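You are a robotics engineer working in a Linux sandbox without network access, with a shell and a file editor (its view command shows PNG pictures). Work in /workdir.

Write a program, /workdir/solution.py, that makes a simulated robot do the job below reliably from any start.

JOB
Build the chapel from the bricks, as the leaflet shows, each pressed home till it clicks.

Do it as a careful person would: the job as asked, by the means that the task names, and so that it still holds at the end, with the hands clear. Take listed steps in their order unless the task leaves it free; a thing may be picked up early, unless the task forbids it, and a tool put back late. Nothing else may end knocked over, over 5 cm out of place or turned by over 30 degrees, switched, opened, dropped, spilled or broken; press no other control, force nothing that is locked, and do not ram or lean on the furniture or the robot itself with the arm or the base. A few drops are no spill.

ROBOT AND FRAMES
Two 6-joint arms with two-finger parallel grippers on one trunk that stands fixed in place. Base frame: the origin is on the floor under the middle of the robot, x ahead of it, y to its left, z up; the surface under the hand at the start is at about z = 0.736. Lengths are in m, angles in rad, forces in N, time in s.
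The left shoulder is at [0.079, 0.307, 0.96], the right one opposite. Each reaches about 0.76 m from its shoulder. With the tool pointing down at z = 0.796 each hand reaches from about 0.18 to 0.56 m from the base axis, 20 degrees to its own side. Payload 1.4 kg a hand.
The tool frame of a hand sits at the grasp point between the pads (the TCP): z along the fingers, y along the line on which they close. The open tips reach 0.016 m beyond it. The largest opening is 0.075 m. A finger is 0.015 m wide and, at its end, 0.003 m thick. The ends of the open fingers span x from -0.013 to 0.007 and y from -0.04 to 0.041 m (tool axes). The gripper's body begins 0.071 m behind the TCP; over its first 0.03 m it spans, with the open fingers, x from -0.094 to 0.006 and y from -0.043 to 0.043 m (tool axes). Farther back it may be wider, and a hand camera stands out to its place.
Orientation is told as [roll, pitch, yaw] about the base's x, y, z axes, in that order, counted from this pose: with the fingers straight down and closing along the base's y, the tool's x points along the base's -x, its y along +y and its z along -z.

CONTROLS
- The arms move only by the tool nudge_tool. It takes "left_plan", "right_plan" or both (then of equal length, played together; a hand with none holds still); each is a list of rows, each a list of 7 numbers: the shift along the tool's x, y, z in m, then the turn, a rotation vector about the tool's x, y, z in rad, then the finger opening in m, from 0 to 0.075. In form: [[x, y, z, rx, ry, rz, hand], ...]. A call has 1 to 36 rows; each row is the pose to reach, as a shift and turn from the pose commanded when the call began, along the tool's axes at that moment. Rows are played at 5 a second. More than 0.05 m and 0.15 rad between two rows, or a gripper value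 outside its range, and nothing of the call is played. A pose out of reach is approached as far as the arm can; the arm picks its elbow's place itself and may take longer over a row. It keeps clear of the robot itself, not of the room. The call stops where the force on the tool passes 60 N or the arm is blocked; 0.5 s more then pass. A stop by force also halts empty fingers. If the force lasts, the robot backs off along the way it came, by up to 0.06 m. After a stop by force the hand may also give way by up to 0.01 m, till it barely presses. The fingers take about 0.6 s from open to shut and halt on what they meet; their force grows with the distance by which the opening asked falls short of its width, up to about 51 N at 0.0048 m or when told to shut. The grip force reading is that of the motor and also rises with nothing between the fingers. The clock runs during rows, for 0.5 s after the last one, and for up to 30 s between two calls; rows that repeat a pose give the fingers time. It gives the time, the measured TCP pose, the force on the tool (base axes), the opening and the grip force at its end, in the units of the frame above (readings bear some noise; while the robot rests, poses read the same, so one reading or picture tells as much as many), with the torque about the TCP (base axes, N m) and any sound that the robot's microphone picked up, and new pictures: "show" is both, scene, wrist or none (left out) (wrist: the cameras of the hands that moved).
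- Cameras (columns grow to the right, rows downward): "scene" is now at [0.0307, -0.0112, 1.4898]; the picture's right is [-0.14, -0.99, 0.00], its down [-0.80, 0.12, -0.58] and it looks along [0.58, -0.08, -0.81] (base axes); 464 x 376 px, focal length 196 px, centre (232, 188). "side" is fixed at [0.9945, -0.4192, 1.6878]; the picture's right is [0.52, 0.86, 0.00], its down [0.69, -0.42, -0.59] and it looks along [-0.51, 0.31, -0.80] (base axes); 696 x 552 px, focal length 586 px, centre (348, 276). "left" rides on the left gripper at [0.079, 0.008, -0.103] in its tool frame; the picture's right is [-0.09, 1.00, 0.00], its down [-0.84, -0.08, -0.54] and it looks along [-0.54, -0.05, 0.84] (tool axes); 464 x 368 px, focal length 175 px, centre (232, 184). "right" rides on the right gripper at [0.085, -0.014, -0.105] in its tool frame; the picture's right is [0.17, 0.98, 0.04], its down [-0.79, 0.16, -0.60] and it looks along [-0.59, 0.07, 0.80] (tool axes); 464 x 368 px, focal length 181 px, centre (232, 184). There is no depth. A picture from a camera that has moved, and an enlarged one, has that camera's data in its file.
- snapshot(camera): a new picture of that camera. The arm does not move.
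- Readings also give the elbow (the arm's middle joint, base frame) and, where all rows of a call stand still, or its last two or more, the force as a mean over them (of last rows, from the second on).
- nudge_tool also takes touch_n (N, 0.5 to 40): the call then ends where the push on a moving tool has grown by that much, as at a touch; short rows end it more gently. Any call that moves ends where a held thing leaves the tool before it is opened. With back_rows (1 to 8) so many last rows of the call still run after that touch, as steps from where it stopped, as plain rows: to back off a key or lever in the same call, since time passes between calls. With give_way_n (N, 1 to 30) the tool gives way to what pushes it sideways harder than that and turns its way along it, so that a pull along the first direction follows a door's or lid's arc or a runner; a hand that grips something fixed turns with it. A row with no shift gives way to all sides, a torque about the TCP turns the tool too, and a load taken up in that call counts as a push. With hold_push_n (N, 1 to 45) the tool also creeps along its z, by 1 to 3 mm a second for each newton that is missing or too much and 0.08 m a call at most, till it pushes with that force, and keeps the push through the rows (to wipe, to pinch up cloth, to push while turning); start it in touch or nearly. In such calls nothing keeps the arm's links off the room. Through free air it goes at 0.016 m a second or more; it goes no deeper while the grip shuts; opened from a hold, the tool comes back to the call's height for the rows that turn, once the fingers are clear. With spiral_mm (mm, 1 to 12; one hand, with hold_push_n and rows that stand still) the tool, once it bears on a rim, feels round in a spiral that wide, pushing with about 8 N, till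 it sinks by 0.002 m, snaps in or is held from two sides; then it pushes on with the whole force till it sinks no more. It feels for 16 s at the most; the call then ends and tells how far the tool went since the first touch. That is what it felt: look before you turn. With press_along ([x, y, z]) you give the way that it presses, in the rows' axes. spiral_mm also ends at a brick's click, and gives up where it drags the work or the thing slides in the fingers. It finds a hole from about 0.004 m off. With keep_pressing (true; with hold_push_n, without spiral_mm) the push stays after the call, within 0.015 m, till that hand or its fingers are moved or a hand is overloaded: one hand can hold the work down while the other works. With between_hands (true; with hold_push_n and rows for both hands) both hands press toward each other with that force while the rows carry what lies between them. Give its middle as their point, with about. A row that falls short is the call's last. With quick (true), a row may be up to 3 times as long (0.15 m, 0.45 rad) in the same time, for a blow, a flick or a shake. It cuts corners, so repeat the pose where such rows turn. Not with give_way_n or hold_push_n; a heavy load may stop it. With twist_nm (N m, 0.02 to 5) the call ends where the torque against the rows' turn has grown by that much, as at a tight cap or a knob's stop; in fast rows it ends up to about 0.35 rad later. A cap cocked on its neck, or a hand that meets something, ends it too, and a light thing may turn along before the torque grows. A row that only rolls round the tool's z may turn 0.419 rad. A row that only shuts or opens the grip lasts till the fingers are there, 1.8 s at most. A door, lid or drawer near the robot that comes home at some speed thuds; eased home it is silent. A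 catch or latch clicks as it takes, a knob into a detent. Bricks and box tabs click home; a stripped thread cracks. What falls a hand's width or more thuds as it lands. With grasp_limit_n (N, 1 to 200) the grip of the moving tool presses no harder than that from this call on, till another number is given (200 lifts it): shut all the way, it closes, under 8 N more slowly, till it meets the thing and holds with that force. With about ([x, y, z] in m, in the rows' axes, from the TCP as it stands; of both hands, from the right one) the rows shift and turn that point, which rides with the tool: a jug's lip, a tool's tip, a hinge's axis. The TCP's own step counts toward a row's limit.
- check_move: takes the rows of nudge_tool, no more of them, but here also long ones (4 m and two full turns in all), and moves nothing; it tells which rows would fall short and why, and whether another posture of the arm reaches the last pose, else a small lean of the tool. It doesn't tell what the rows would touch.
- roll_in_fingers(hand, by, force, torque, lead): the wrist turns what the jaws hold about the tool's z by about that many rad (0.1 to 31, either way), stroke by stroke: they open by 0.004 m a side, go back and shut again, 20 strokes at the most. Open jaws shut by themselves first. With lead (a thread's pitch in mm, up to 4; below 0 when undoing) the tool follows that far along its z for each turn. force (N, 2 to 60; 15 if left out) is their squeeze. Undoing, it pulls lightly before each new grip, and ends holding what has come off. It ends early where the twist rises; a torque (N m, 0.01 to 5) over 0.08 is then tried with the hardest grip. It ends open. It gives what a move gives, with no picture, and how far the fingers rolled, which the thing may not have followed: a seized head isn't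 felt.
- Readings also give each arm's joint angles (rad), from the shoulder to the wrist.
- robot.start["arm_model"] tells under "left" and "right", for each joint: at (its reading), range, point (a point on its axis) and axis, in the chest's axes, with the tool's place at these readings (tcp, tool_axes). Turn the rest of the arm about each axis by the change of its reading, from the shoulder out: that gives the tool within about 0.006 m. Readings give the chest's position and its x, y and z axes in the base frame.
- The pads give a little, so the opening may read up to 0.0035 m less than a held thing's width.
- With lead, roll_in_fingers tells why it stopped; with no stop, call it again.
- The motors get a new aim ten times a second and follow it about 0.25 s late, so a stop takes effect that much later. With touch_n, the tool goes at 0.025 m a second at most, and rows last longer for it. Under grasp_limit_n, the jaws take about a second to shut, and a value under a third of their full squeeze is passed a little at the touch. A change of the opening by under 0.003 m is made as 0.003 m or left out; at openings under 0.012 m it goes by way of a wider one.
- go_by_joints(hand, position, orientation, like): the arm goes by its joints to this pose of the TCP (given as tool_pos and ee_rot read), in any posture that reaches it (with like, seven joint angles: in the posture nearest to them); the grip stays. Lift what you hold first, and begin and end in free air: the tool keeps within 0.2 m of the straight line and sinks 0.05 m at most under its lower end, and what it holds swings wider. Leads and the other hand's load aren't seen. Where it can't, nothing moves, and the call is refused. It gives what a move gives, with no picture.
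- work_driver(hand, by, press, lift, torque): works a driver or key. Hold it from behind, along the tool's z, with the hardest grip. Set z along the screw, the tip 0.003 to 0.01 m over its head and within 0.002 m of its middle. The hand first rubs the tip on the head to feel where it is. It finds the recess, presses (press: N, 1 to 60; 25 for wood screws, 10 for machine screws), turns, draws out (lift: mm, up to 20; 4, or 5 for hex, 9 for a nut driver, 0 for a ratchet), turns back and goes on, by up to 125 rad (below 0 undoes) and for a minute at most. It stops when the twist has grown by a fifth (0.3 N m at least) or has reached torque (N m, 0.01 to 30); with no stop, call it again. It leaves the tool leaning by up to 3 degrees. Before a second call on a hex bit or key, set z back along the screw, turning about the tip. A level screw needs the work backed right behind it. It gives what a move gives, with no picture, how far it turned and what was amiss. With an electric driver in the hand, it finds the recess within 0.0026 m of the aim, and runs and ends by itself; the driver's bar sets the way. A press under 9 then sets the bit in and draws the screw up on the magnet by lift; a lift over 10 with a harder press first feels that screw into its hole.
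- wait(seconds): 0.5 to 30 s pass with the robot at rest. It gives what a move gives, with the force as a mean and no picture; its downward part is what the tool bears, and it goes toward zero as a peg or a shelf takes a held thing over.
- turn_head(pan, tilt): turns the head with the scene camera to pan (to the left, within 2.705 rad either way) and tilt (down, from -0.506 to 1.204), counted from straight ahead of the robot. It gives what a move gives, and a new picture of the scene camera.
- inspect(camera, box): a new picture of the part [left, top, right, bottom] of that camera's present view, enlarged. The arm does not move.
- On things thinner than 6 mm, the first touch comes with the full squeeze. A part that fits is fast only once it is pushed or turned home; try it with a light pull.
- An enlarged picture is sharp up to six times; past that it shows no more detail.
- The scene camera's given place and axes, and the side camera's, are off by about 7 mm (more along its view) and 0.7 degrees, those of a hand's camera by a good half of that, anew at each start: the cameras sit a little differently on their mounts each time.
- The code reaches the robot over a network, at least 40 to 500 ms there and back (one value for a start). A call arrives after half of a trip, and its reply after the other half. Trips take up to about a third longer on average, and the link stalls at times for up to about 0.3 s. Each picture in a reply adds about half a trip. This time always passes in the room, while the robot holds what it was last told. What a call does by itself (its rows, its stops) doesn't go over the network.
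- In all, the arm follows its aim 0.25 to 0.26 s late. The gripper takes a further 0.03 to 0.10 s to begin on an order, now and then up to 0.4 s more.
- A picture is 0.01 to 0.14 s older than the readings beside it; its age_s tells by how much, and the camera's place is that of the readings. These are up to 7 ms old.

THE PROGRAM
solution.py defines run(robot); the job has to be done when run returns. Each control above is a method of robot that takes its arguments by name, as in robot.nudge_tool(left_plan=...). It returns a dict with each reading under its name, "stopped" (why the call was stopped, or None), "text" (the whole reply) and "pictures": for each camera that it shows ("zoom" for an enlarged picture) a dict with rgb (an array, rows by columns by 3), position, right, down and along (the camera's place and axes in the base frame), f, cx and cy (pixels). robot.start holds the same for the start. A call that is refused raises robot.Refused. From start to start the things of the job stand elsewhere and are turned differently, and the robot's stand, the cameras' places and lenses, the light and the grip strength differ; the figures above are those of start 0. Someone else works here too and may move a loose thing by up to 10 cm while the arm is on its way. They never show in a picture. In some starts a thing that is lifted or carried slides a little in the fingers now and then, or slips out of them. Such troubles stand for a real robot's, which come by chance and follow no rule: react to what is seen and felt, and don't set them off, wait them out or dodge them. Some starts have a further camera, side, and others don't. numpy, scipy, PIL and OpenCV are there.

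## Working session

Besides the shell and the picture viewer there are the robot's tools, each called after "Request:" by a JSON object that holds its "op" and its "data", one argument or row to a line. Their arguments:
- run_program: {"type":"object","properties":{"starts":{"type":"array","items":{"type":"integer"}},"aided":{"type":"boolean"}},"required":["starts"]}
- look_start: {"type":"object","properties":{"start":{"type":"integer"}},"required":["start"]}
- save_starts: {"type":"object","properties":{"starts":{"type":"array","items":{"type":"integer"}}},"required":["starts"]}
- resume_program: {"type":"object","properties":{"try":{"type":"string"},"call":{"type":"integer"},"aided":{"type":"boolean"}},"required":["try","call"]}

Start 0 reads:
t: 0.0
left_tool_pos: [0.3744, 0.448, 0.9501]
left_ee_rot: [0.026, -0.014, 0.017]
left_wrist_force: [-0.4, -0.1, 0.7]
left_torque: [0.02, 0.0, 0.02]
left_width: 0.0751
left_finger_force: 0.0
left_joint angles: [-0.386, 0.431, 0.0, 1.415, 1.274, 1.59, -0.367]
left_elbow: [0.1809, 0.3491, 1.2001]
right_tool_pos: [0.2927, -0.2661, 0.9476]
right_ee_rot: [0.007, -0.009, 0.005]
right_wrist_force: [-0.3, 0.0, -0.2]
right_torque: [-0.02, -0.01, -0.02]
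right_width: 0.0751
right_finger_force: 0.0
right_joint angles: [0.119, 0.026, 0.0, 1.925, 1.18, 1.566, 0.115]
right_elbow: [0.0869, -0.297, 1.224]
chest position: [0.0001, -0.0, 0.96]
chest axes: [[1.0, 0.0001, 0.0], [-0.0001, 1.0, 0.0], [0.0, 0.0, 1.0]]
head pan, tilt: [-0.145, 0.948]
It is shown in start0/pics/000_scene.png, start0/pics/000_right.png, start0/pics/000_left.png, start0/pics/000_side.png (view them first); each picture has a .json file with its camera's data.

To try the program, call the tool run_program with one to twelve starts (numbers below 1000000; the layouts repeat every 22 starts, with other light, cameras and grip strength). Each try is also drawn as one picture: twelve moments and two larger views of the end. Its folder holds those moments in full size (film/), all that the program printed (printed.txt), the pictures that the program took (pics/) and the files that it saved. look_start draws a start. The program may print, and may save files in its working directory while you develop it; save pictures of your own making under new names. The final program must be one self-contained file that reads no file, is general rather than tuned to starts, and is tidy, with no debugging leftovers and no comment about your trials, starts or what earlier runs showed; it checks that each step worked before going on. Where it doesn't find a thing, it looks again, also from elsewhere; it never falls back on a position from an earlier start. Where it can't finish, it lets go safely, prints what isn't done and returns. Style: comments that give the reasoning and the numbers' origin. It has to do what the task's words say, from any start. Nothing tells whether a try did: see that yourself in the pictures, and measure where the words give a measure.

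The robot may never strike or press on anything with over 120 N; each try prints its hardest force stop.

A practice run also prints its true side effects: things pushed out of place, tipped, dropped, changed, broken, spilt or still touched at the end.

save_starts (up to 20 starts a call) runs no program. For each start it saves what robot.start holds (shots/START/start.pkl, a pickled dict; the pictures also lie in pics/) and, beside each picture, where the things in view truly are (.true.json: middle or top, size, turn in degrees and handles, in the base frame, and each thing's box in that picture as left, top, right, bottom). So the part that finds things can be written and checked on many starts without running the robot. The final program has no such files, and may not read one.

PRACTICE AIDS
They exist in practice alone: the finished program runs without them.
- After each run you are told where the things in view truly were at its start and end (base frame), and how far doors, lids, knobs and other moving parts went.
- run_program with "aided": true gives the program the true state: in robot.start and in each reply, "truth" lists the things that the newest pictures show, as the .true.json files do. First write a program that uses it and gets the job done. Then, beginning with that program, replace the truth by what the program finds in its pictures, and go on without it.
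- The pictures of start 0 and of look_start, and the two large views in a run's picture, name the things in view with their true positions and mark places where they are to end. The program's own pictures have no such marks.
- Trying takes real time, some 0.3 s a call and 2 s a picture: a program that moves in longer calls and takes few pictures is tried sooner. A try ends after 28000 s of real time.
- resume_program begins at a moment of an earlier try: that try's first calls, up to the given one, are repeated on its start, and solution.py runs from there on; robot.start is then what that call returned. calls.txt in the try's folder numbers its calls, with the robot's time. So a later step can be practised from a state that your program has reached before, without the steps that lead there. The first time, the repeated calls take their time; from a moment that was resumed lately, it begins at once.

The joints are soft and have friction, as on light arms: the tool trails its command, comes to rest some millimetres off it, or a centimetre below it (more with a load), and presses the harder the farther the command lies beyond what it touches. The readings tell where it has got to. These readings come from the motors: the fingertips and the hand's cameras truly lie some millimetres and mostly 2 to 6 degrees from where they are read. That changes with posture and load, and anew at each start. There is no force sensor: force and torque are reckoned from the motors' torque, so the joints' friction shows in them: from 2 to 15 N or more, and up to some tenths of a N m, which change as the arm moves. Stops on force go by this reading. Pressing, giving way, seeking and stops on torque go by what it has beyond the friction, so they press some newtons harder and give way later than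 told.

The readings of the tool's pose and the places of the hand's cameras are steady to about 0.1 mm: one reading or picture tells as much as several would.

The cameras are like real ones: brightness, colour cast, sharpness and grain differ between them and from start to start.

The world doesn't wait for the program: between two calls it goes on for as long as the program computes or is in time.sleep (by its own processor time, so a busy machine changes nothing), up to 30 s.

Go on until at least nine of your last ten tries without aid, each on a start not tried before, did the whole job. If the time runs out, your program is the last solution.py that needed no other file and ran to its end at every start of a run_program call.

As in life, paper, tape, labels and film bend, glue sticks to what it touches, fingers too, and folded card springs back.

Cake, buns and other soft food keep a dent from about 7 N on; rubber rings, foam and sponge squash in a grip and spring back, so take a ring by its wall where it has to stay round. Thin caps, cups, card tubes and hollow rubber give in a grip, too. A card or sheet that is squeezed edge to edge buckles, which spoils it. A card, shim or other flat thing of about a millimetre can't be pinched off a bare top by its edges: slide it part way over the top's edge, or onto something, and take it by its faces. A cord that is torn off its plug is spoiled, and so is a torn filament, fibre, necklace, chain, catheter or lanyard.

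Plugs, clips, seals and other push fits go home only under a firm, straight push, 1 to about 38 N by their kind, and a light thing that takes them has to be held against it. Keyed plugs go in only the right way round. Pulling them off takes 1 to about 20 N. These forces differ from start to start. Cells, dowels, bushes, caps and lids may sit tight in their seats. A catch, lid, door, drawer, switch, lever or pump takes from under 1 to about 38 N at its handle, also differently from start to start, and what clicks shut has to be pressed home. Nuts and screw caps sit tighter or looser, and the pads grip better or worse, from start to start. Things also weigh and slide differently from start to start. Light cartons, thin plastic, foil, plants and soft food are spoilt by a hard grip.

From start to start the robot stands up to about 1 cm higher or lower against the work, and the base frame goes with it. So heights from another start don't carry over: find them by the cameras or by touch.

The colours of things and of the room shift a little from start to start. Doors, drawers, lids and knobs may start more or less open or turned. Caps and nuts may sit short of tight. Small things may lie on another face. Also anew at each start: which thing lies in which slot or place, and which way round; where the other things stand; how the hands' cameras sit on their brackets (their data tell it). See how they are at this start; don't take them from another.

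```bash
cd /workdir; ls -laR . | head -50; nproc; free -g; python3 -V; python3 -c "import numpy, scipy, cv2, PIL; print(numpy.__version__, scipy.__version__, cv2.__version__, PIL.__version__)"; pip list 2>/dev/null
```

```text
.:
total 16
drwxr-xr-x  4 agent agent 4096 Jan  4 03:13 .
drwxr-xr-x 22 root  root  4096 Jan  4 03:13 ..
drwxr-xr-x  2 agent agent 4096 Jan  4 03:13 pics
drwxr-xr-x  3 agent agent 4096 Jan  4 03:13 start0

./pics:
total 8
drwxr-xr-x 2 agent agent 4096 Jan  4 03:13 .
drwxr-xr-x 4 agent agent 4096 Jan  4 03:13 ..

./start0:
total 12
drwxr-xr-x 3 agent agent 4096 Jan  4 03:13 .
drwxr-xr-x 4 agent agent 4096 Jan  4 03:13 ..
drwxr-xr-x 2 agent agent 4096 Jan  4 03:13 pics

./start0/pics:
total 1464
drwxr-xr-x 2 agent agent   4096 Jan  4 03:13 .
drwxr-xr-x 3 agent agent   4096 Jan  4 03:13 ..
-rw-r--r-- 1 agent agent    195 Jan  1  1970 000_left.json
-rw-r--r-- 1 agent agent 242692 Jan  1  1970 000_left.png
-rw-r--r-- 1 agent agent    198 Jan  1  1970 000_right.json
-rw-r--r-- 1 agent agent 288205 Jan  1  1970 000_right.png
-rw-r--r-- 1 agent agent    199 Jan  1  1970 000_scene.json
-rw-r--r-- 1 agent agent 307359 Jan  1  1970 000_scene.png
-rw-r--r-- 1 agent agent    197 Jan  1  1970 000_side.json
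-rw-r--r-- 1 agent agent 623569 Jan  1  1970 000_side.png
2
               total        used        free      shared  buff/cache   available
Mem:               3           0           3           0           0           3
Swap:              0           0           0
Python 3.13.15
2.3.5 1.16.1 4.12.0 12.3.0
```

View /workdir/start0/pics/000_scene.png

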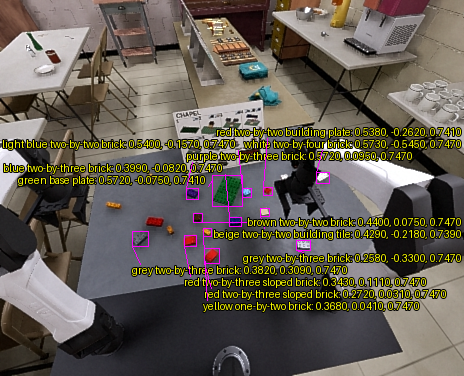

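View /workdir/start0/pics/000_right.png

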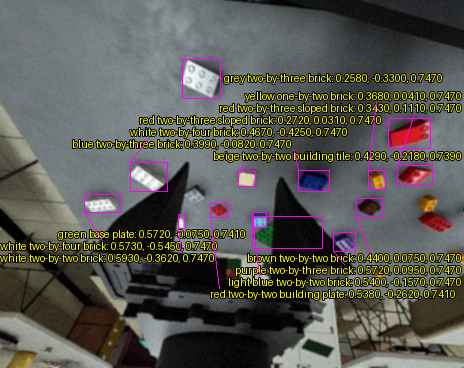

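View /workdir/start0/pics/000_left.png

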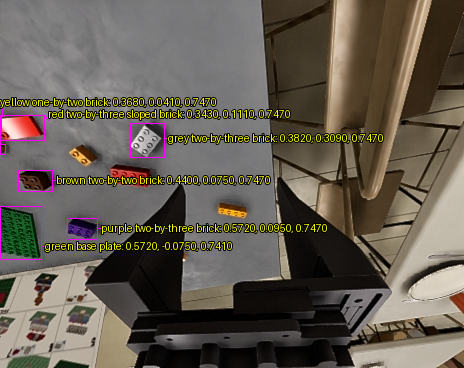

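View /workdir/start0/pics/000_side.png

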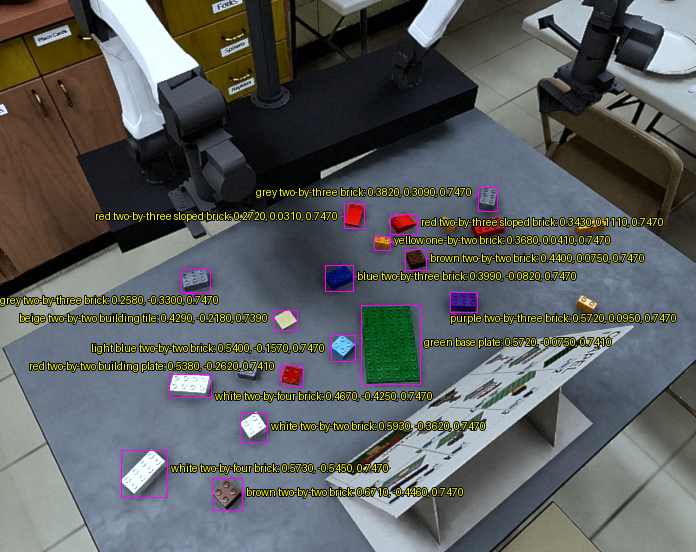

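Request:
{"op": "save_starts", "data": {
  "starts": [0,1,2,3,4,5,6,7,8,9,10,11,12,13,14,15,16,17,18,19]
}}

```text
shots/0: start.pkl, pics/000_scene.true.json, pics/000_right.true.json, pics/000_left.true.json, pics/000_side.true.json
shots/1: start.pkl, pics/000_scene.true.json, pics/000_right.true.json, pics/000_left.true.json, pics/000_side.true.json
shots/2: start.pkl, pics/000_scene.true.json, pics/000_right.true.json, pics/000_left.true.json, pics/000_side.true.json
shots/3: start.pkl, pics/000_scene.true.json, pics/000_right.true.json, pics/000_left.true.json, pics/000_side.true.json
shots/4: start.pkl, pics/000_scene.true.json, pics/000_right.true.json, pics/000_left.true.json, pics/000_side.true.json
shots/5: start.pkl, pics/000_scene.true.json, pics/000_right.true.json, pics/000_left.true.json, pics/000_side.true.json
shots/6: start.pkl, pics/000_scene.true.json, pics/000_right.true.json, pics/000_left.true.json, pics/000_side.true.json
shots/7: start.pkl, pics/000_scene.true.json, pics/000_right.true.json, pics/000_left.true.json, pics/000_side.true.json
shots/8: start.pkl, pics/000_scene.true.json, pics/000_right.true.json, pics/000_left.true.json, pics/000_side.true.json
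shots/9: start.pkl, pics/000_scene.true.json, pics/000_right.true.json, pics/000_left.true.json, pics/000_side.true.json
shots/10: start.pkl, pics/000_scene.true.json, pics/000_right.true.json, pics/000_left.true.json, pics/000_side.true.json
shots/11: start.pkl, pics/000_scene.true.json, pics/000_right.true.json, pics/000_left.true.json, pics/000_side.true.json
shots/12: start.pkl, pics/000_scene.true.json, pics/000_right.true.json, pics/000_left.true.json, pics/000_side.true.json
shots/13: start.pkl, pics/000_scene.true.json, pics/000_right.true.json, pics/000_left.true.json, pics/000_side.true.json
shots/14: start.pkl, pics/000_scene.true.json, pics/000_right.true.json, pics/000_left.true.json, pics/000_side.true.json
shots/15: start.pkl, pics/000_scene.true.json, pics/000_right.true.json, pics/000_left.true.json, pics/000_side.true.json
shots/16: start.pkl, pics/000_scene.true.json, pics/000_right.true.json, pics/000_left.true.json, pics/000_side.true.json
shots/17: start.pkl, pics/000_scene.true.json, pics/000_right.true.json, pics/000_left.true.json, pics/000_side.true.json
shots/18: start.pkl, pics/000_scene.true.json, pics/000_right.true.json, pics/000_left.true.json, pics/000_side.true.json
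shots/19: start.pkl, pics/000_scene.true.json, pics/000_right.true.json, pics/000_left.true.json, pics/000_side.true.json
```

```bash
cd /workdir; cat start0/pics/*.json; ls -R shots | head -40
```

```text
{"position": [0.2944, 0.4513, 1.0523], "right": [0.0703, 0.997, 0.0296], "down": [0.83, -0.075, 0.5528], "along": [0.5534, -0.0143, -0.8328], "f": 174.8, "cx": 232.0, "cy": 184.0, "age_s": 0.025}{"position": [0.2068, -0.2812, 1.0521], "right": [-0.1773, 0.9836, -0.0325], "down": [0.7799, 0.1606, 0.605], "along": [0.6003, 0.082, -0.7956], "f": 181.1, "cx": 232.0, "cy": 184.0, "age_s": 0.049}{"position": [0.0307, -0.0112, 1.4898], "right": [-0.1442, -0.9895, 0.0], "down": [-0.804, 0.1172, -0.5829], "along": [0.5768, -0.0841, -0.8125], "f": 195.7, "cx": 232.0, "cy": 188.0, "age_s": 0.043}{"position": [0.9945, -0.4192, 1.6878], "right": [0.5182, 0.8553, 0.0], "down": [0.6881, -0.4169, -0.5939], "along": [-0.508, 0.3078, -0.8045], "f": 585.5, "cx": 348.0, "cy": 276.0, "age_s": 0.034}shots:
0
1
10
11
12
13
14
15
16
17
18
19
2
3
4
5
6
7
8
9

shots/0:
pics
start.pkl

shots/0/pics:
000_left.json
000_left.png
000_left.true.json
000_right.json
000_right.png
000_right.true.json
000_scene.json
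000_scene.png
000_scene.true.json
000_side.json
000_side.png
000_side.true.json
```

```bash
cd /workdir; cat shots/0/pics/000_side.true.json; echo; python3 -c "
import pickle
d=pickle.load(open('shots/0/start.pkl','rb'))
for k,v in d.items():
    if k=='pictures':
        for c,p in v.items(): print(c,{a:(b.shape if a=='rgb' else b) for a,b in p.items()})
    else: print(k,':',v)
"
```

```text
{"time_s": 0.0, "things": [{"name": "green base plate", "centre": [0.572, -0.075, 0.741], "size": [0.16, 0.096, 0.011], "yaw": -28.0, "tilt": 0, "foot_top_z": [0.736, 0.746], "box": [361, 305, 420, 384]}, {"name": "beige two-by-two building tile", "centre": [0.429, -0.218, 0.739], "size": [0.032, 0.032, 0.006], "yaw": 3.0, "tilt": 0, "foot_top_z": [0.736, 0.742], "box": [274, 310, 297, 330]}, {"name": "brown two-by-two brick", "centre": [0.44, 0.075, 0.747], "size": [0.032, 0.032, 0.023], "yaw": 77.0, "tilt": 0, "foot_top_z": [0.736, 0.759], "box": [405, 249, 426, 270]}, {"name": "grey two-by-three brick", "centre": [0.382, 0.309, 0.747], "size": [0.048, 0.032, 0.023], "yaw": -48.0, "tilt": 0, "foot_top_z": [0.736, 0.759], "box": [478, 187, 497, 211]}, {"name": "grey two-by-three brick", "centre": [0.258, -0.33, 0.747], "size": [0.048, 0.032, 0.023], "yaw": -103.0, "tilt": 0, "foot_top_z": [0.736, 0.759], "box": [181, 269, 210, 292]}, {"name": "blue two-by-three brick", "centre": [0.399, -0.082, 0.747], "size": [0.048, 0.032, 0.023], "yaw": 89.0, "tilt": 0, "foot_top_z": [0.736, 0.759], "box": [325, 265, 353, 291]}, {"name": "brown two-by-two brick", "centre": [0.671, -0.446, 0.747], "size": [0.032, 0.032, 0.023], "yaw": -164.0, "tilt": 0, "foot_top_z": [0.736, 0.759], "box": [212, 478, 242, 510]}, {"name": "purple two-by-three brick", "centre": [0.572, 0.095, 0.747], "size": [0.048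, 0.032, 0.023], "yaw": 56.0, "tilt": 0, "foot_top_z": [0.736, 0.759], "box": [450, 292, 477, 312]}, {"name": "white two-by-four brick", "centre": [0.467, -0.425, 0.747], "size": [0.064, 0.032, 0.023], "yaw": -125.0, "tilt": 0, "foot_top_z": [0.736, 0.759], "box": [169, 374, 211, 397]}, {"name": "white two-by-four brick", "centre": [0.573, -0.545, 0.747], "size": [0.064, 0.032, 0.023], "yaw": -68.0, "tilt": 0, "foot_top_z": [0.736, 0.759], "box": [121, 450, 167, 497]}, {"name": "red two-by-three sloped brick", "centre": [0.343, 0.111, 0.747], "size": [0.048, 0.032, 0.023], "yaw": 89.0, "tilt": 0, "foot_top_z": [0.736, 0.759], "box": [390, 214, 417, 234]}, {"name": "white two-by-two brick", "centre": [0.593, -0.362, 0.747], "size": [0.032, 0.032, 0.023], "yaw": 6.0, "tilt": 0, "foot_top_z": [0.736, 0.759], "box": [240, 413, 267, 442]}, {"name": "red two-by-three sloped brick", "centre": [0.272, 0.031, 0.747], "size": [0.048, 0.032, 0.023], "yaw": -46.0, "tilt": 0, "foot_top_z": [0.736, 0.759], "box": [344, 203, 364, 228]}, {"name": "light blue two-by-two brick", "centre": [0.54, -0.157, 0.747], "size": [0.032, 0.032, 0.023], "yaw": 18.0, "tilt": 0, "foot_top_z": [0.736, 0.759], "box": [331, 335, 355, 361]}, {"name": "red two-by-two building plate", "centre": [0.538, -0.262, 0.741], "size": [0.032, 0.032, 0.011], "yaw": -134.0, "tilt": 0, "foot_top_z": [0.736, 0.746], "box": [281, 365, 303, 386]}, {"name": "yellow one-by-two brick", "centre": [0.368, 0.041, 0.747], "size": [0.032, 0.016, 0.023], "yaw": -133.0, "tilt": 0, "foot_top_z": [0.736, 0.759], "box": [374, 236, 390, 250]}]}
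stopped : None
text : t: 0.0
left_tool_pos: [0.3744, 0.448, 0.9501]
left_ee_rot: [0.026, -0.014, 0.017]
left_wrist_force: [-0.4, -0.1, 0.7]
left_torque: [0.02, 0.0, 0.02]
left_width: 0.0751
left_finger_force: 0.0
left_joint angles: [-0.386, 0.431, 0.0, 1.415, 1.274, 1.59, -0.367]
left_elbow: [0.1809, 0.3491, 1.2001]
right_tool_pos: [0.2927, -0.2661, 0.9476]
right_ee_rot: [0.007, -0.009, 0.005]
right_wrist_force: [-0.3, 0.0, -0.2]
right_torque: [-0.02, -0.01, -0.02]
right_width: 0.0751
right_finger_force: 0.0
right_joint angles: [0.119, 0.026, 0.0, 1.925, 1.18, 1.566, 0.115]
right_elbow: [0.0869, -0.297, 1.224]
chest position: [0.0001, -0.0, 0.96]
chest axes: [[1.0, 0.0001, 0.0], [-0.0001, 1.0, 0.0], [0.0, 0.0, 1.0]]
head pan, tilt: [-0.145, 0.948]
t : 0.0
left_tool_pos : [0.3744, 0.448, 0.9501]
left_ee_rot : [0.026, -0.014, 0.017]
left_wrist_force : [-0.4, -0.1, 0.7]
left_torque : [0.02, 0.0, 0.02]
left_width : 0.0751
left_finger_force : 0.0
left_joint angles : [-0.386, 0.431, 0.0, 1.415, 1.274, 1.59, -0.367]
left_elbow : [0.1809, 0.3491, 1.2001]
right_tool_pos : [0.2927, -0.2661, 0.9476]
right_ee_rot : [0.007, -0.009, 0.005]
right_wrist_force : [-0.3, 0.0, -0.2]
right_torque : [-0.02, -0.01, -0.02]
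right_width : 0.0751
right_finger_force : 0.0
right_joint angles : [0.119, 0.026, 0.0, 1.925, 1.18, 1.566, 0.115]
right_elbow : [0.0869, -0.297, 1.224]
chest position : [0.0001, -0.0, 0.96]
chest axes : [[1.0, 0.0001, 0.0], [-0.0001, 1.0, 0.0], [0.0, 0.0, 1.0]]
head pan, tilt : [-0.145, 0.948]
scene {'position': array([ 0.0307, -0.0112,  1.4898]), 'right': array([-0.1442, -0.9895,  0.    ]), 'down': array([-0.804 ,  0.1172, -0.5829]), 'along': array([ 0.5768, -0.0841, -0.8125]), 'f': 195.7, 'cx': 232.0, 'cy': 188.0, 'age_s': 0.043, 'rgb': (376, 464, 3)}
right {'position': array([ 0.2068, -0.2812,  1.0521]), 'right': array([-0.1773,  0.9836, -0.0325]), 'down': array([0.7799, 0.1606, 0.605 ]), 'along': array([ 0.6003,  0.082 , -0.7956]), 'f': 181.1, 'cx': 232.0, 'cy': 184.0, 'age_s': 0.049, 'rgb': (368, 464, 3)}
left {'position': array([0.2944, 0.4513, 1.0523]), 'right': array([0.0703, 0.997 , 0.0296]), 'down': array([ 0.83  , -0.075 ,  0.5528]), 'along': array([ 0.5534, -0.0143, -0.8328]), 'f': 174.8, 'cx': 232.0, 'cy': 184.0, 'age_s': 0.025, 'rgb': (368, 464, 3)}
side {'position': array([ 0.9945, -0.4192,  1.6878]), 'right': array([0.5182, 0.8553, 0.    ]), 'down': array([ 0.6881, -0.4169, -0.5939]), 'along': array([-0.508 ,  0.3078, -0.8045]), 'f': 585.5, 'cx': 348.0, 'cy': 276.0, 'age_s': 0.034, 'rgb': (552, 696, 3)}
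arm_model : {'left': {'at': [-0.38502, 0.43162, 0.0, 1.41476, 1.27374, 1.59017, -0.36704], 'range': [[-2.58309, 3.01942], [-1.53589, 2.05949], [0.0, 0.0], [0.03491, 3.05433], [-1.53589, 1.53589], [0.03491, 3.10669], [-2.05949, 2.05949]], 'point': [[0.06, 0.3, -0.0409], [0.0785, 0.3075, 0.0], [0.0785, 0.3075, 0.0], [0.1809, 0.349, 0.2398], [0.4145, 0.4436, 0.2309], [0.4526, 0.4591, 0.1578], [0.4165, 0.4452, 0.1216]], 'axis': [[0.0, 0.0, -1.0], [-0.3756, 0.9268, 0.0], [0.0, 0.0, 0.0], [-0.3756, 0.9268, 0.0], [-0.3756, 0.9268, 0.0], [0.9266, 0.3755, 0.0216], [-0.0128, -0.0261, 0.9996]], 'slides': [False, False, False, False, False, False, False], 'tcp': [0.3741, 0.4478, -0.0099], 'tool_axes': [[-0.9998, -0.018, -0.0132], [-0.0183, 0.9995, 0.0259], [0.0128, 0.0261, -0.9996]]}, 'right': {'at': [0.11886, 0.0267, 0.0, 1.9258, 1.17984, 1.56486, 0.11449], 'range': [[-2.58309, 3.01942], [-1.53589, 2.05949], [0.0, 0.0], [0.03491, 3.05433], [-1.53589, 1.53589], [0.03491, 3.10669], [-2.05949, 2.05949]], 'point': [[0.06, -0.3, -0.0409], [0.0799, -0.2976, 0.0], [0.0799, -0.2976, 0.0], [0.0868, -0.2968, 0.2639], [0.3348, -0.2672, 0.2283], [0.3747, -0.2624, 0.1547], [0.3358, -0.2669, 0.119]], 'axis': [[0.0, 0.0, 1.0], [-0.1185, 0.9929, 0.0], [0.0, 0.0, 0.0], [-0.1185, 0.9929, 0.0], [-0.1185, 0.9929, 0.0], [-0.9929, -0.1185, -0.0091], [0.0084, 0.007, -0.9999]], 'slides': [False, False, False, False, False, False, False], 'tcp': [0.2929, -0.2661, -0.0123], 'tool_axes': [[-1.0, -0.0043, -0.0084], [-0.0044, 1.0, 0.007], [0.0084, 0.007, -0.9999]]}}
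```

View /workdir/shots/0/pics/000_scene.png

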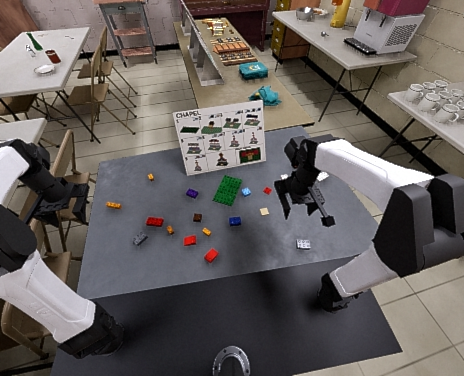

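Request:
{"op": "save_starts", "data": {
  "starts": [20,21,22,23,24,25,44,45]
}}

```text
shots/20: start.pkl, pics/000_scene.true.json, pics/000_right.true.json, pics/000_left.true.json, pics/000_side.true.json
shots/21: start.pkl, pics/000_scene.true.json, pics/000_right.true.json, pics/000_left.true.json, pics/000_side.true.json
shots/22: start.pkl, pics/000_scene.true.json, pics/000_right.true.json, pics/000_left.true.json, pics/000_side.true.json
shots/23: start.pkl, pics/000_scene.true.json, pics/000_right.true.json, pics/000_left.true.json, pics/000_side.true.json
shots/24: start.pkl, pics/000_scene.true.json, pics/000_right.true.json, pics/000_left.true.json, pics/000_side.true.json
shots/25: start.pkl, pics/000_scene.true.json, pics/000_right.true.json, pics/000_left.true.json, pics/000_side.true.json
shots/44: start.pkl, pics/000_scene.true.json, pics/000_right.true.json, pics/000_left.true.json, pics/000_side.true.json
shots/45: start.pkl, pics/000_scene.true.json, pics/000_right.true.json, pics/000_left.true.json, pics/000_side.true.json
```

```bash
cd /workdir; mkdir -p tmp; cat > tmp/m.py <<'E'
import cv2, numpy as np, json, glob, pickle
for b,rng in enumerate([range(0,9),range(9,18),[18,19,20,21,22,23,24,44,45]]):
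    ims=[]
    for s in rng:
        im=cv2.imread(f'shots/{s}/pics/000_scene.png')
        cv2.putText(im,str(s),(5,20),0,0.7,(0,255,255),2)
        ims.append(im)
    cv2.imwrite(f'tmp/m{b}.png',np.vstack([np.hstack(ims[i*3:i*3+3]) for i in range(3)]))
E
python3 tmp/m.py
```

```text
(no output)
```

View /workdir/tmp/m0.png

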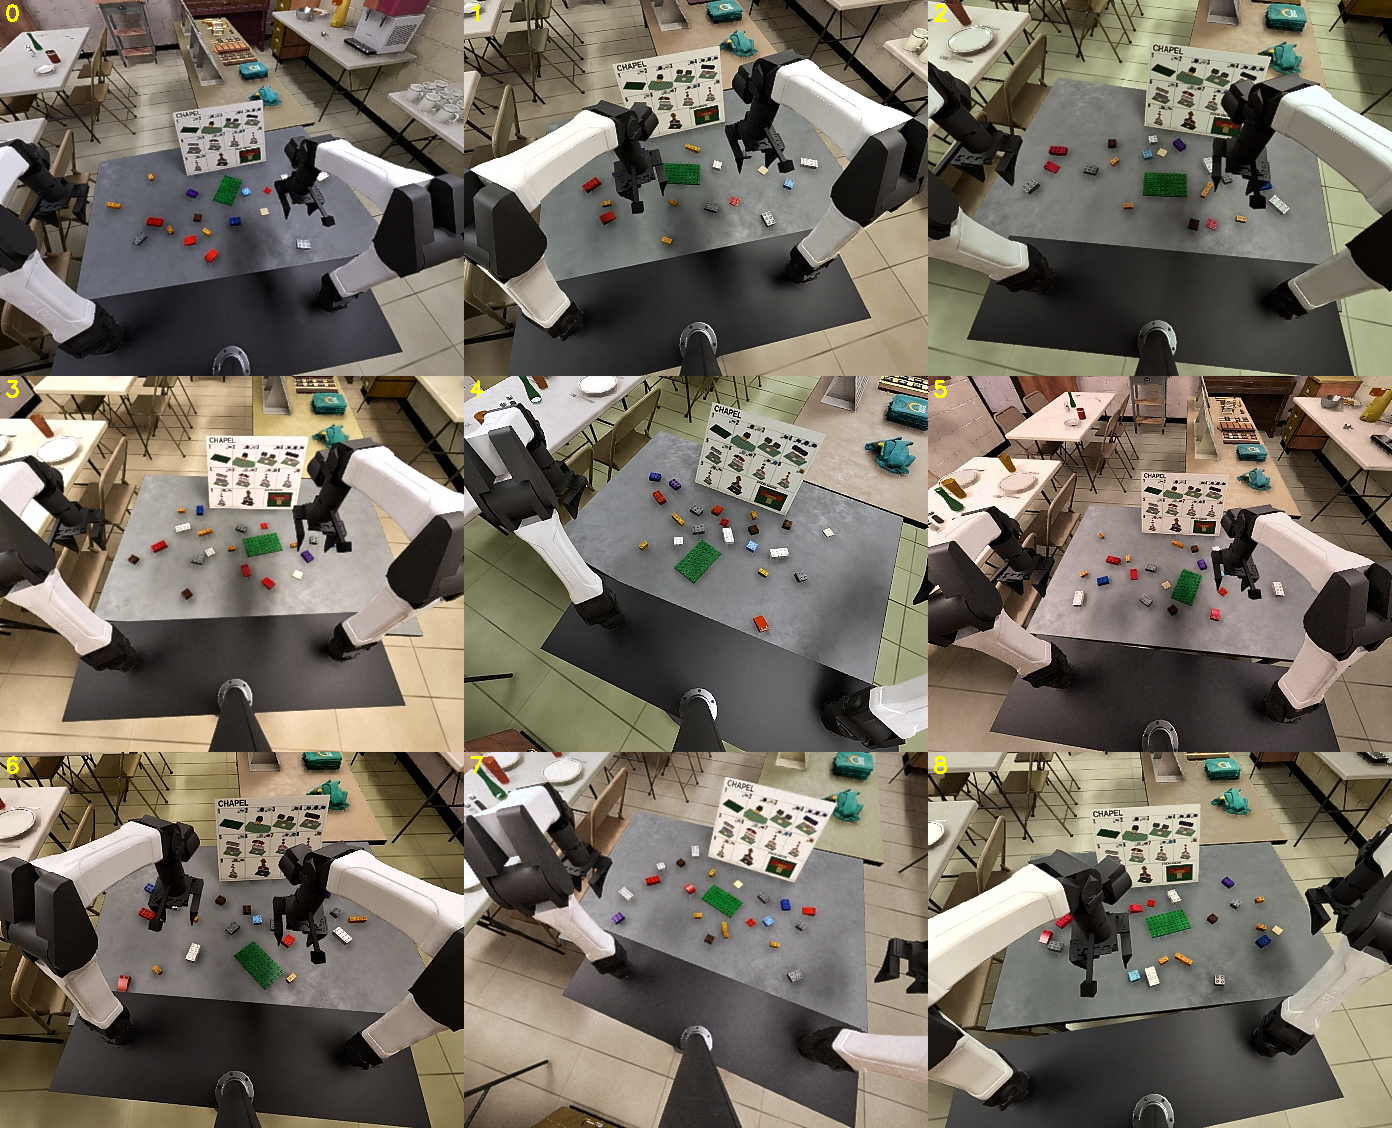

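View /workdir/tmp/m1.png

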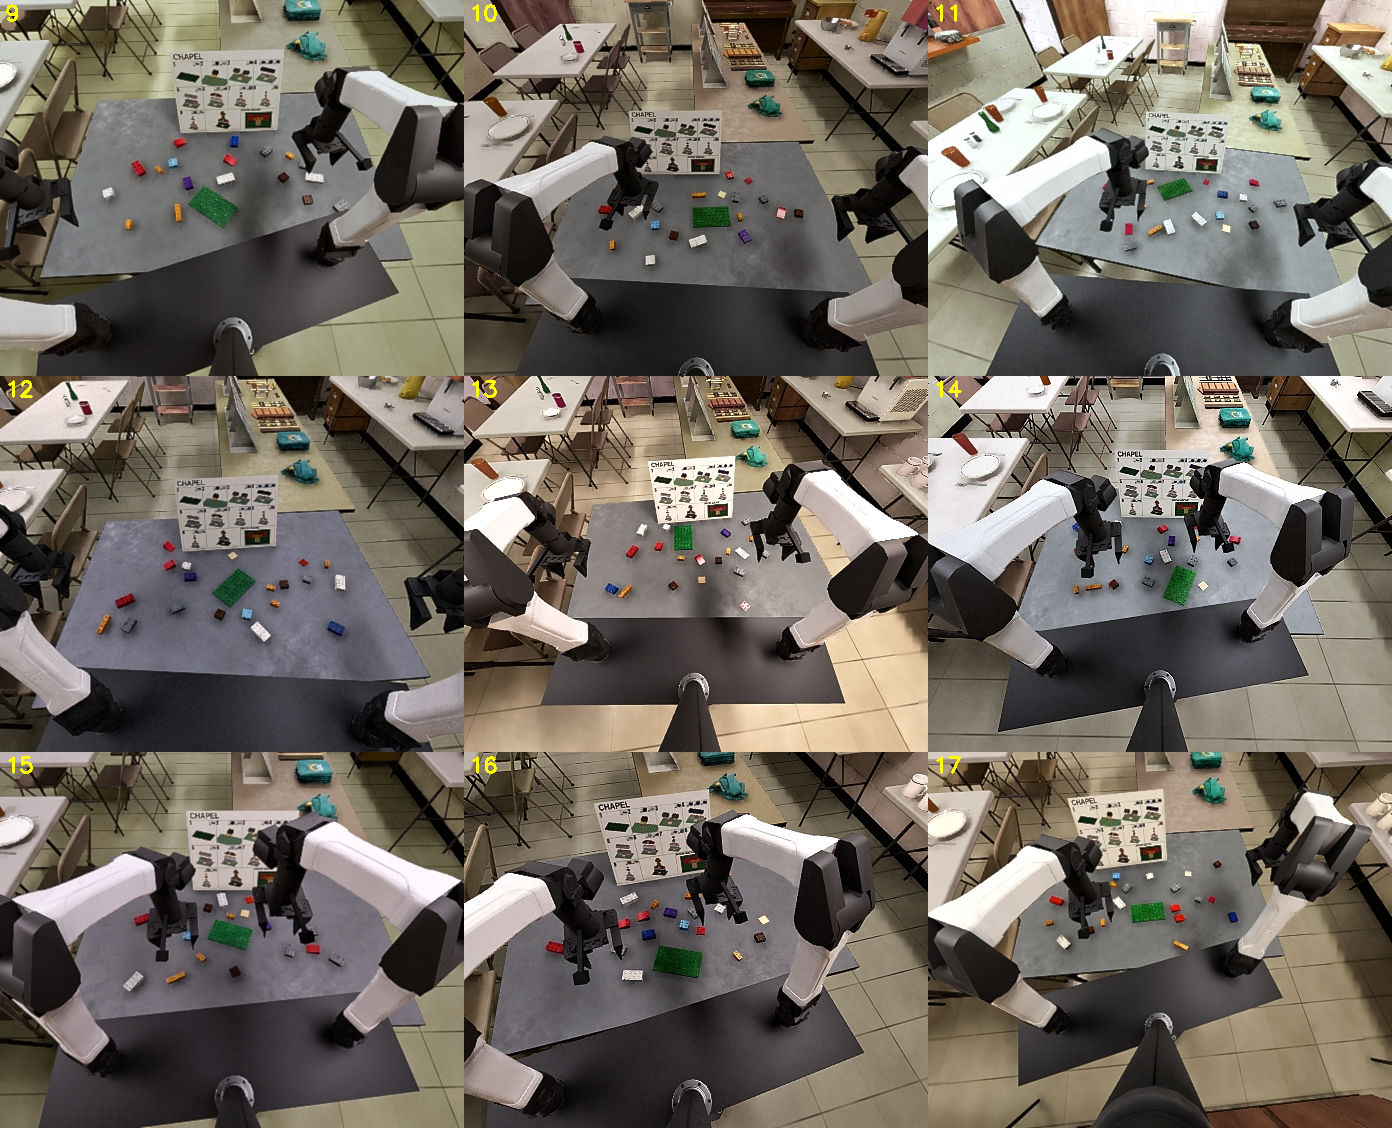

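View /workdir/tmp/m2.png

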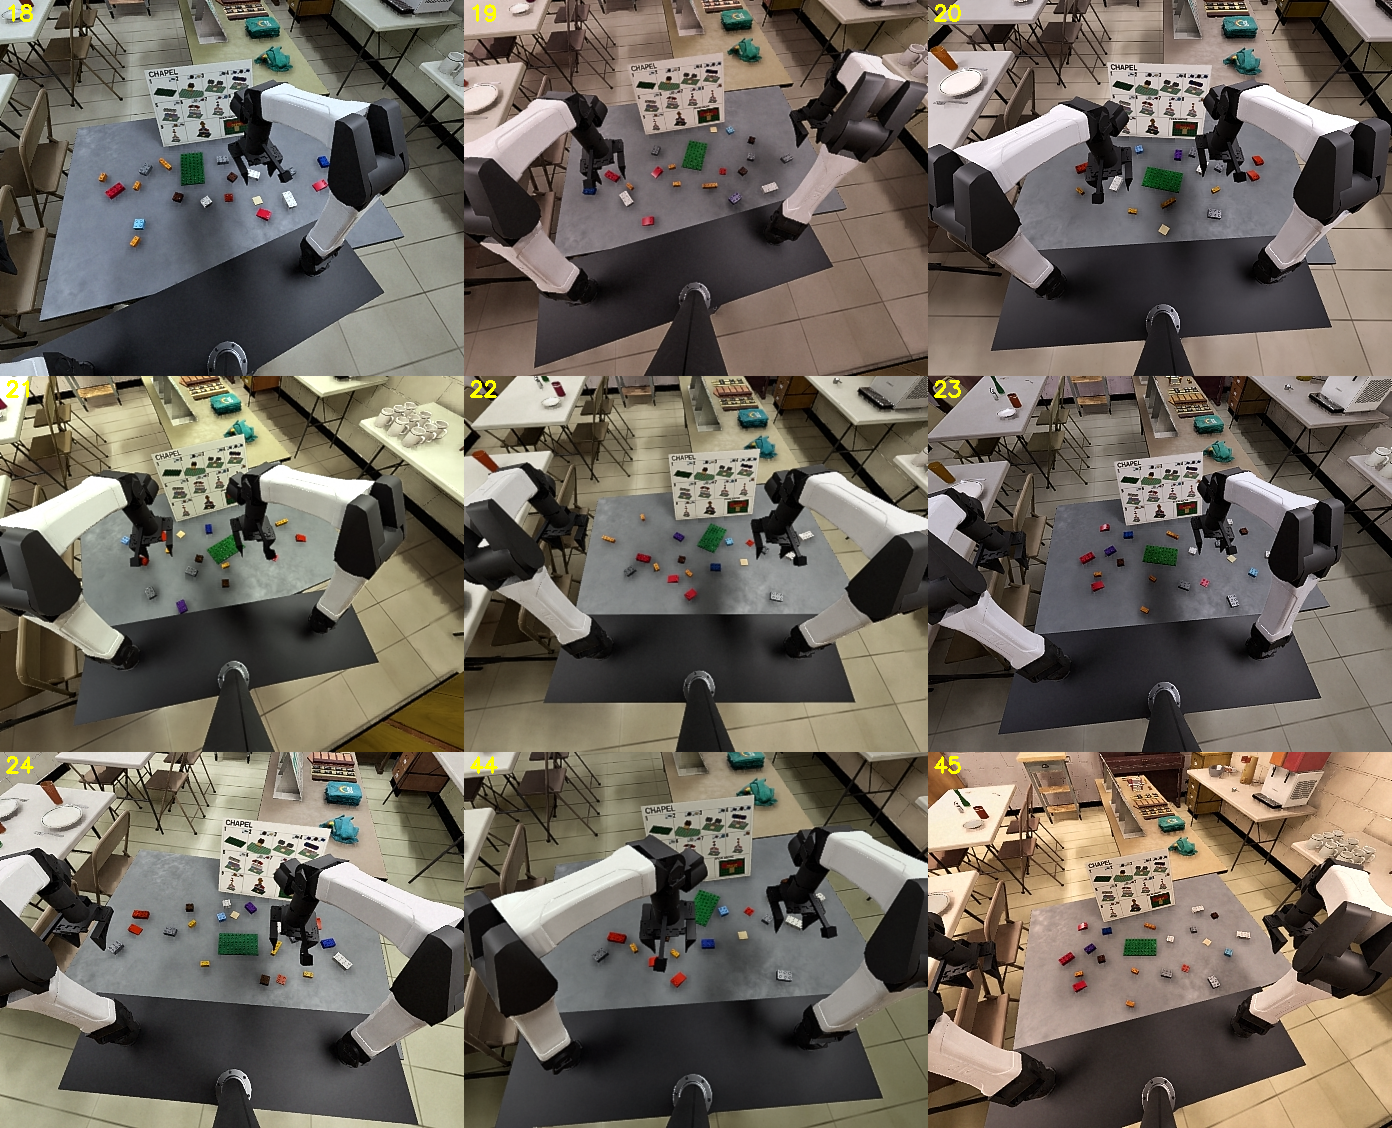

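```bash
cd /workdir; cat > solution.py <<'E'
import numpy as np, time, os, sys
def run(robot):
    print(os.getcwd(), sys.version, os.cpu_count())
    t=robot.start.get('truth')
    print(t)
    r=robot.inspect(camera='scene', box=[168,95,272,180])
    print(r['text']); print({k:(v.shape if k=='rgb' else v) for k,v in r['pictures']['zoom'].items()})
    for b in ([172,105,222,143],[215,100,268,140],[175,135,228,178],[215,130,268,170]):
        r=robot.inspect(camera='scene', box=b)
        print({k:(v.shape if k=='rgb' else v) for k,v in r['pictures']['zoom'].items()})
    r=robot.inspect(camera='scene', box=[200,165,260,215])
    print({k:(v.shape if k=='rgb' else v) for k,v in r['pictures']['zoom'].items()})
    r=robot.inspect(camera='scene', box=[100,150,350,280])
    print({k:(v.shape if k=='rgb' else v) for k,v in r['pictures']['zoom'].items()})
    r=robot.inspect(camera='right', box=[140,130,340,290])
    print({k:(v.shape if k=='rgb' else v) for k,v in r['pictures']['zoom'].items()})
    print(r.keys(), r['text'])
    print([a for a in dir(robot) if not a.startswith('__')])
E
```

```text
(no output)
```

Request:
{"op": "run_program", "data": {
  "starts": [0],
  "aided": true
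}}

```text
start 0: the program ran to its end; ended at 1 s after 8 calls; force stops 0; side effects: none; picture: runs/003_start0/film.png
truly, at the start (base frame, m): green base plate middle [0.572, -0.075, 0.741], turned -28.0 degrees; beige two-by-two building tile middle [0.429, -0.218, 0.739], turned 3.0 degrees; brown two-by-two brick middle [0.44, 0.075, 0.747], turned 77.0 degrees; grey two-by-three brick middle [0.382, 0.309, 0.747], turned -48.0 degrees; grey two-by-three brick middle [0.258, -0.33, 0.747], turned -103.0 degrees; blue two-by-three brick middle [0.399, -0.082, 0.747], turned 89.0 degrees; brown two-by-two brick middle [0.671, -0.446, 0.747], turned -164.0 degrees; purple two-by-three brick middle [0.572, 0.095, 0.747], turned 56.0 degrees; white two-by-four brick middle [0.467, -0.425, 0.747], turned -125.0 degrees; white two-by-four brick middle [0.573, -0.545, 0.747], turned -68.0 degrees; red two-by-three sloped brick middle [0.343, 0.111, 0.747], turned 89.0 degrees; white two-by-two brick middle [0.593, -0.362, 0.747], turned 6.0 degrees; red two-by-three sloped brick middle [0.272, 0.031, 0.747], turned -46.0 degrees; light blue two-by-two brick middle [0.54, -0.157, 0.747], turned 18.0 degrees; red two-by-two building plate middle [0.538, -0.262, 0.741], turned -134.0 degrees; yellow one-by-two brick middle [0.368, 0.041, 0.747], turned -133.0 degrees
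truly, at the end (base frame, m): green base plate middle [0.572, -0.075, 0.741], turned -28.0 degrees; beige two-by-two building tile middle [0.429, -0.218, 0.739], turned 3.0 degrees; brown two-by-two brick middle [0.44, 0.075, 0.747], turned 77.0 degrees; grey two-by-three brick middle [0.382, 0.309, 0.747], turned -48.0 degrees; grey two-by-three brick middle [0.258, -0.33, 0.747], turned -103.0 degrees; blue two-by-three brick middle [0.399, -0.082, 0.747], turned 89.0 degrees; brown two-by-two brick middle [0.671, -0.446, 0.747], turned -164.0 degrees; purple two-by-three brick middle [0.572, 0.095, 0.747], turned 56.0 degrees; white two-by-four brick middle [0.467, -0.425, 0.747], turned -125.0 degrees; white two-by-four brick middle [0.573, -0.545, 0.747], turned -68.0 degrees; red two-by-three sloped brick middle [0.343, 0.111, 0.747], turned 89.0 degrees; white two-by-two brick middle [0.593, -0.362, 0.747], turned 6.0 degrees; red two-by-three sloped brick middle [0.272, 0.031, 0.747], turned -46.0 degrees; light blue two-by-two brick middle [0.54, -0.157, 0.747], turned 18.0 degrees; red two-by-two building plate middle [0.538, -0.262, 0.741], turned -134.0 degrees; yellow one-by-two brick middle [0.368, 0.041, 0.747], turned -133.0 degrees
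tilt': 0, 'foot_top_z': [0.736, 0.746]}, {'name': 'yellow one-by-two brick', 'centre': [0.368, 0.041, 0.747], 'size': [0.032, 0.016, 0.023], 'yaw': -133.0, 'tilt': 0, 'foot_top_z': [0.736, 0.759]}]
4.42 times; it has an f, cx and cy of its own
{'position': array([ 0.0307, -0.0112,  1.4898]), 'right': array([-0.1443, -0.9895,  0.    ]), 'down': array([-0.804 ,  0.1173, -0.5829]), 'along': array([ 0.5768, -0.0841, -0.8125]), 'f': 865.7, 'cx': 285.1, 'cy': 411.4, 'age_s': 0.036, 'rgb': (376, 464, 3)}
{'position': array([ 0.0307, -0.0112,  1.4898]), 'right': array([-0.1444, -0.9895,  0.    ]), 'down': array([-0.804 ,  0.1173, -0.5829]), 'along': array([ 0.5768, -0.0842, -0.8125]), 'f': 1816.1, 'cx': 556.8, 'cy': 781.9, 'age_s': 0.05, 'rgb': (376, 464, 3)}
{'position': array([ 0.0307, -0.0112,  1.4898]), 'right': array([-0.1444, -0.9895,  0.    ]), 'down': array([-0.804 ,  0.1173, -0.5829]), 'along': array([ 0.5768, -0.0842, -0.8125]), 'f': 1713.3, 'cx': 148.8, 'cy': 783.3, 'age_s': 0.03, 'rgb': (376, 464, 3)}
{'position': array([ 0.0307, -0.0112,  1.4898]), 'right': array([-0.1444, -0.9895,  0.    ]), 'down': array([-0.804 ,  0.1173, -0.5829]), 'along': array([ 0.5768, -0.0842, -0.8125]), 'f': 1711.2, 'cx': 498.7, 'cy': 463.4, 'age_s': 0.043, 'rgb': (376, 464, 3)}
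{'position': array([ 0.0307, -0.0112,  1.4898]), 'right': array([-0.1444, -0.9895,  0.    ]), 'down': array([-0.804 ,  0.1173, -0.5829]), 'along': array([ 0.5768, -0.0842, -0.8125]), 'f': 1713.3, 'cx': 148.8, 'cy': 520.7, 'age_s': 0.023, 'rgb': (376, 464, 3)}
{'position': array([ 0.0307, -0.0112,  1.4898]), 'right': array([-0.1444, -0.9895,  0.    ]), 'down': array([-0.804 ,  0.1173, -0.5829]), 'along': array([ 0.5768, -0.0842, -0.8125]), 'f': 1471.7, 'cx': 247.0, 'cy': 173.0, 'age_s': 0.037, 'rgb': (376, 464, 3)}
{'position': array([ 0.0307, -0.0112,  1.4898]), 'right': array([-0.1444, -0.9895,  0.    ]), 'down': array([-0.804 ,  0.1173, -0.5829]), 'along': array([ 0.5768, -0.0842, -0.8125]), 'f': 363.2, 'cx': 245.0, 'cy': 137.9, 'age_s': 0.04, 'rgb': (376, 464, 3)}
{'position': array([ 0.2069, -0.2813,  1.052 ]), 'right': array([-0.1766,  0.9837, -0.0324]), 'down': array([0.7798, 0.16  , 0.6053]), 'along': array([ 0.6007,  0.0817, -0.7953]), 'f': 416.5, 'cx': 213.6, 'cy': 124.2, 'age_s': 0.026, 'rgb': (368, 464, 3)}
dict_keys(['stopped', 'text', '2.30 times; it has an f, cx and cy of its own', 'truth', 'pictures']) 2.30 times; it has an f, cx and cy of its own
['Refused', '_answer', '_n', 'start']
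```

```bash
cd /workdir; ls -R runs/003_start0; head -c 600 runs/003_start0/printed.txt; cat runs/003_start0/calls.txt; python3 -c "
import cv2,numpy as np,glob
f=sorted(glob.glob('runs/003_start0/pics/*zoom*.png'));print(f)
ims=[cv2.resize(cv2.imread(x),None,fx=1.6,fy=1.6,interpolation=cv2.INTER_CUBIC) for x in f]
cv2.imwrite('tmp/a.png',np.vstack([np.hstack(ims[1:3]),np.hstack(ims[3:5])]))
ims=[cv2.resize(cv2.imread(x),(742,600),interpolation=cv2.INTER_CUBIC) for x in f]
cv2.imwrite('tmp/b.png',np.vstack([np.hstack([ims[0],ims[5]]),np.hstack(ims[6:8])]))
"
```

```text
runs/003_start0:
calls.txt
film
film.png
pics
printed.txt
solution.py

runs/003_start0/film:
00_0s.png
01_0s.png
02_0s.png
03_0s.png
04_0s.png
05_0s.png
06_1s.png
07_1s.png
08_1s.png
09_1s.png
10_1s.png
11_1s.png

runs/003_start0/pics:
000_left.json
000_left.png
000_right.json
000_right.png
000_scene.json
000_scene.png
000_side.json
000_side.png
001_zoom.json
001_zoom.png
002_zoom.json
002_zoom.png
003_zoom.json
003_zoom.png
004_zoom.json
004_zoom.png
005_zoom.json
005_zoom.png
006_zoom.json
006_zoom.png
007_zoom.json
007_zoom.png
008_zoom.json
008_zoom.png
/workdir/runs/003_start0 3.13.15 (main, Aug  5 2026, 12:25:43) [GCC 15.3.0] 2
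[{'name': 'green base plate', 'centre': [0.572, -0.075, 0.741], 'size': [0.16, 0.096, 0.011], 'yaw': -28.0, 'tilt': 0, 'foot_top_z': [0.736, 0.746]}, {'name': 'beige two-by-two building tile', 'centre': [0.429, -0.218, 0.739], 'size': [0.032, 0.032, 0.006], 'yaw': 3.0, 'tilt': 0, 'foot_top_z': [0.736, 0.742]}, {'name': 'brown two-by-two brick', 'centre': [0.44, 0.075, 0.747], 'size': [0.032, 0.032, 0.023], 'yaw': 77.0, 'tilt': 0, 'foot_top_z': [0.736, 0.759]}, {'name': 'grey two-by-three brick', 'centre': [0.382, 0.31 0.1 s inspect
2 0.1 s inspect
3 0.2 s inspect
4 0.3 s inspect
5 0.4 s inspect
6 0.5 s inspect
7 0.5 s inspect
8 0.6 s inspect
['runs/003_start0/pics/001_zoom.png', 'runs/003_start0/pics/002_zoom.png', 'runs/003_start0/pics/003_zoom.png', 'runs/003_start0/pics/004_zoom.png', 'runs/003_start0/pics/005_zoom.png', 'runs/003_start0/pics/006_zoom.png', 'runs/003_start0/pics/007_zoom.png', 'runs/003_start0/pics/008_zoom.png']
```

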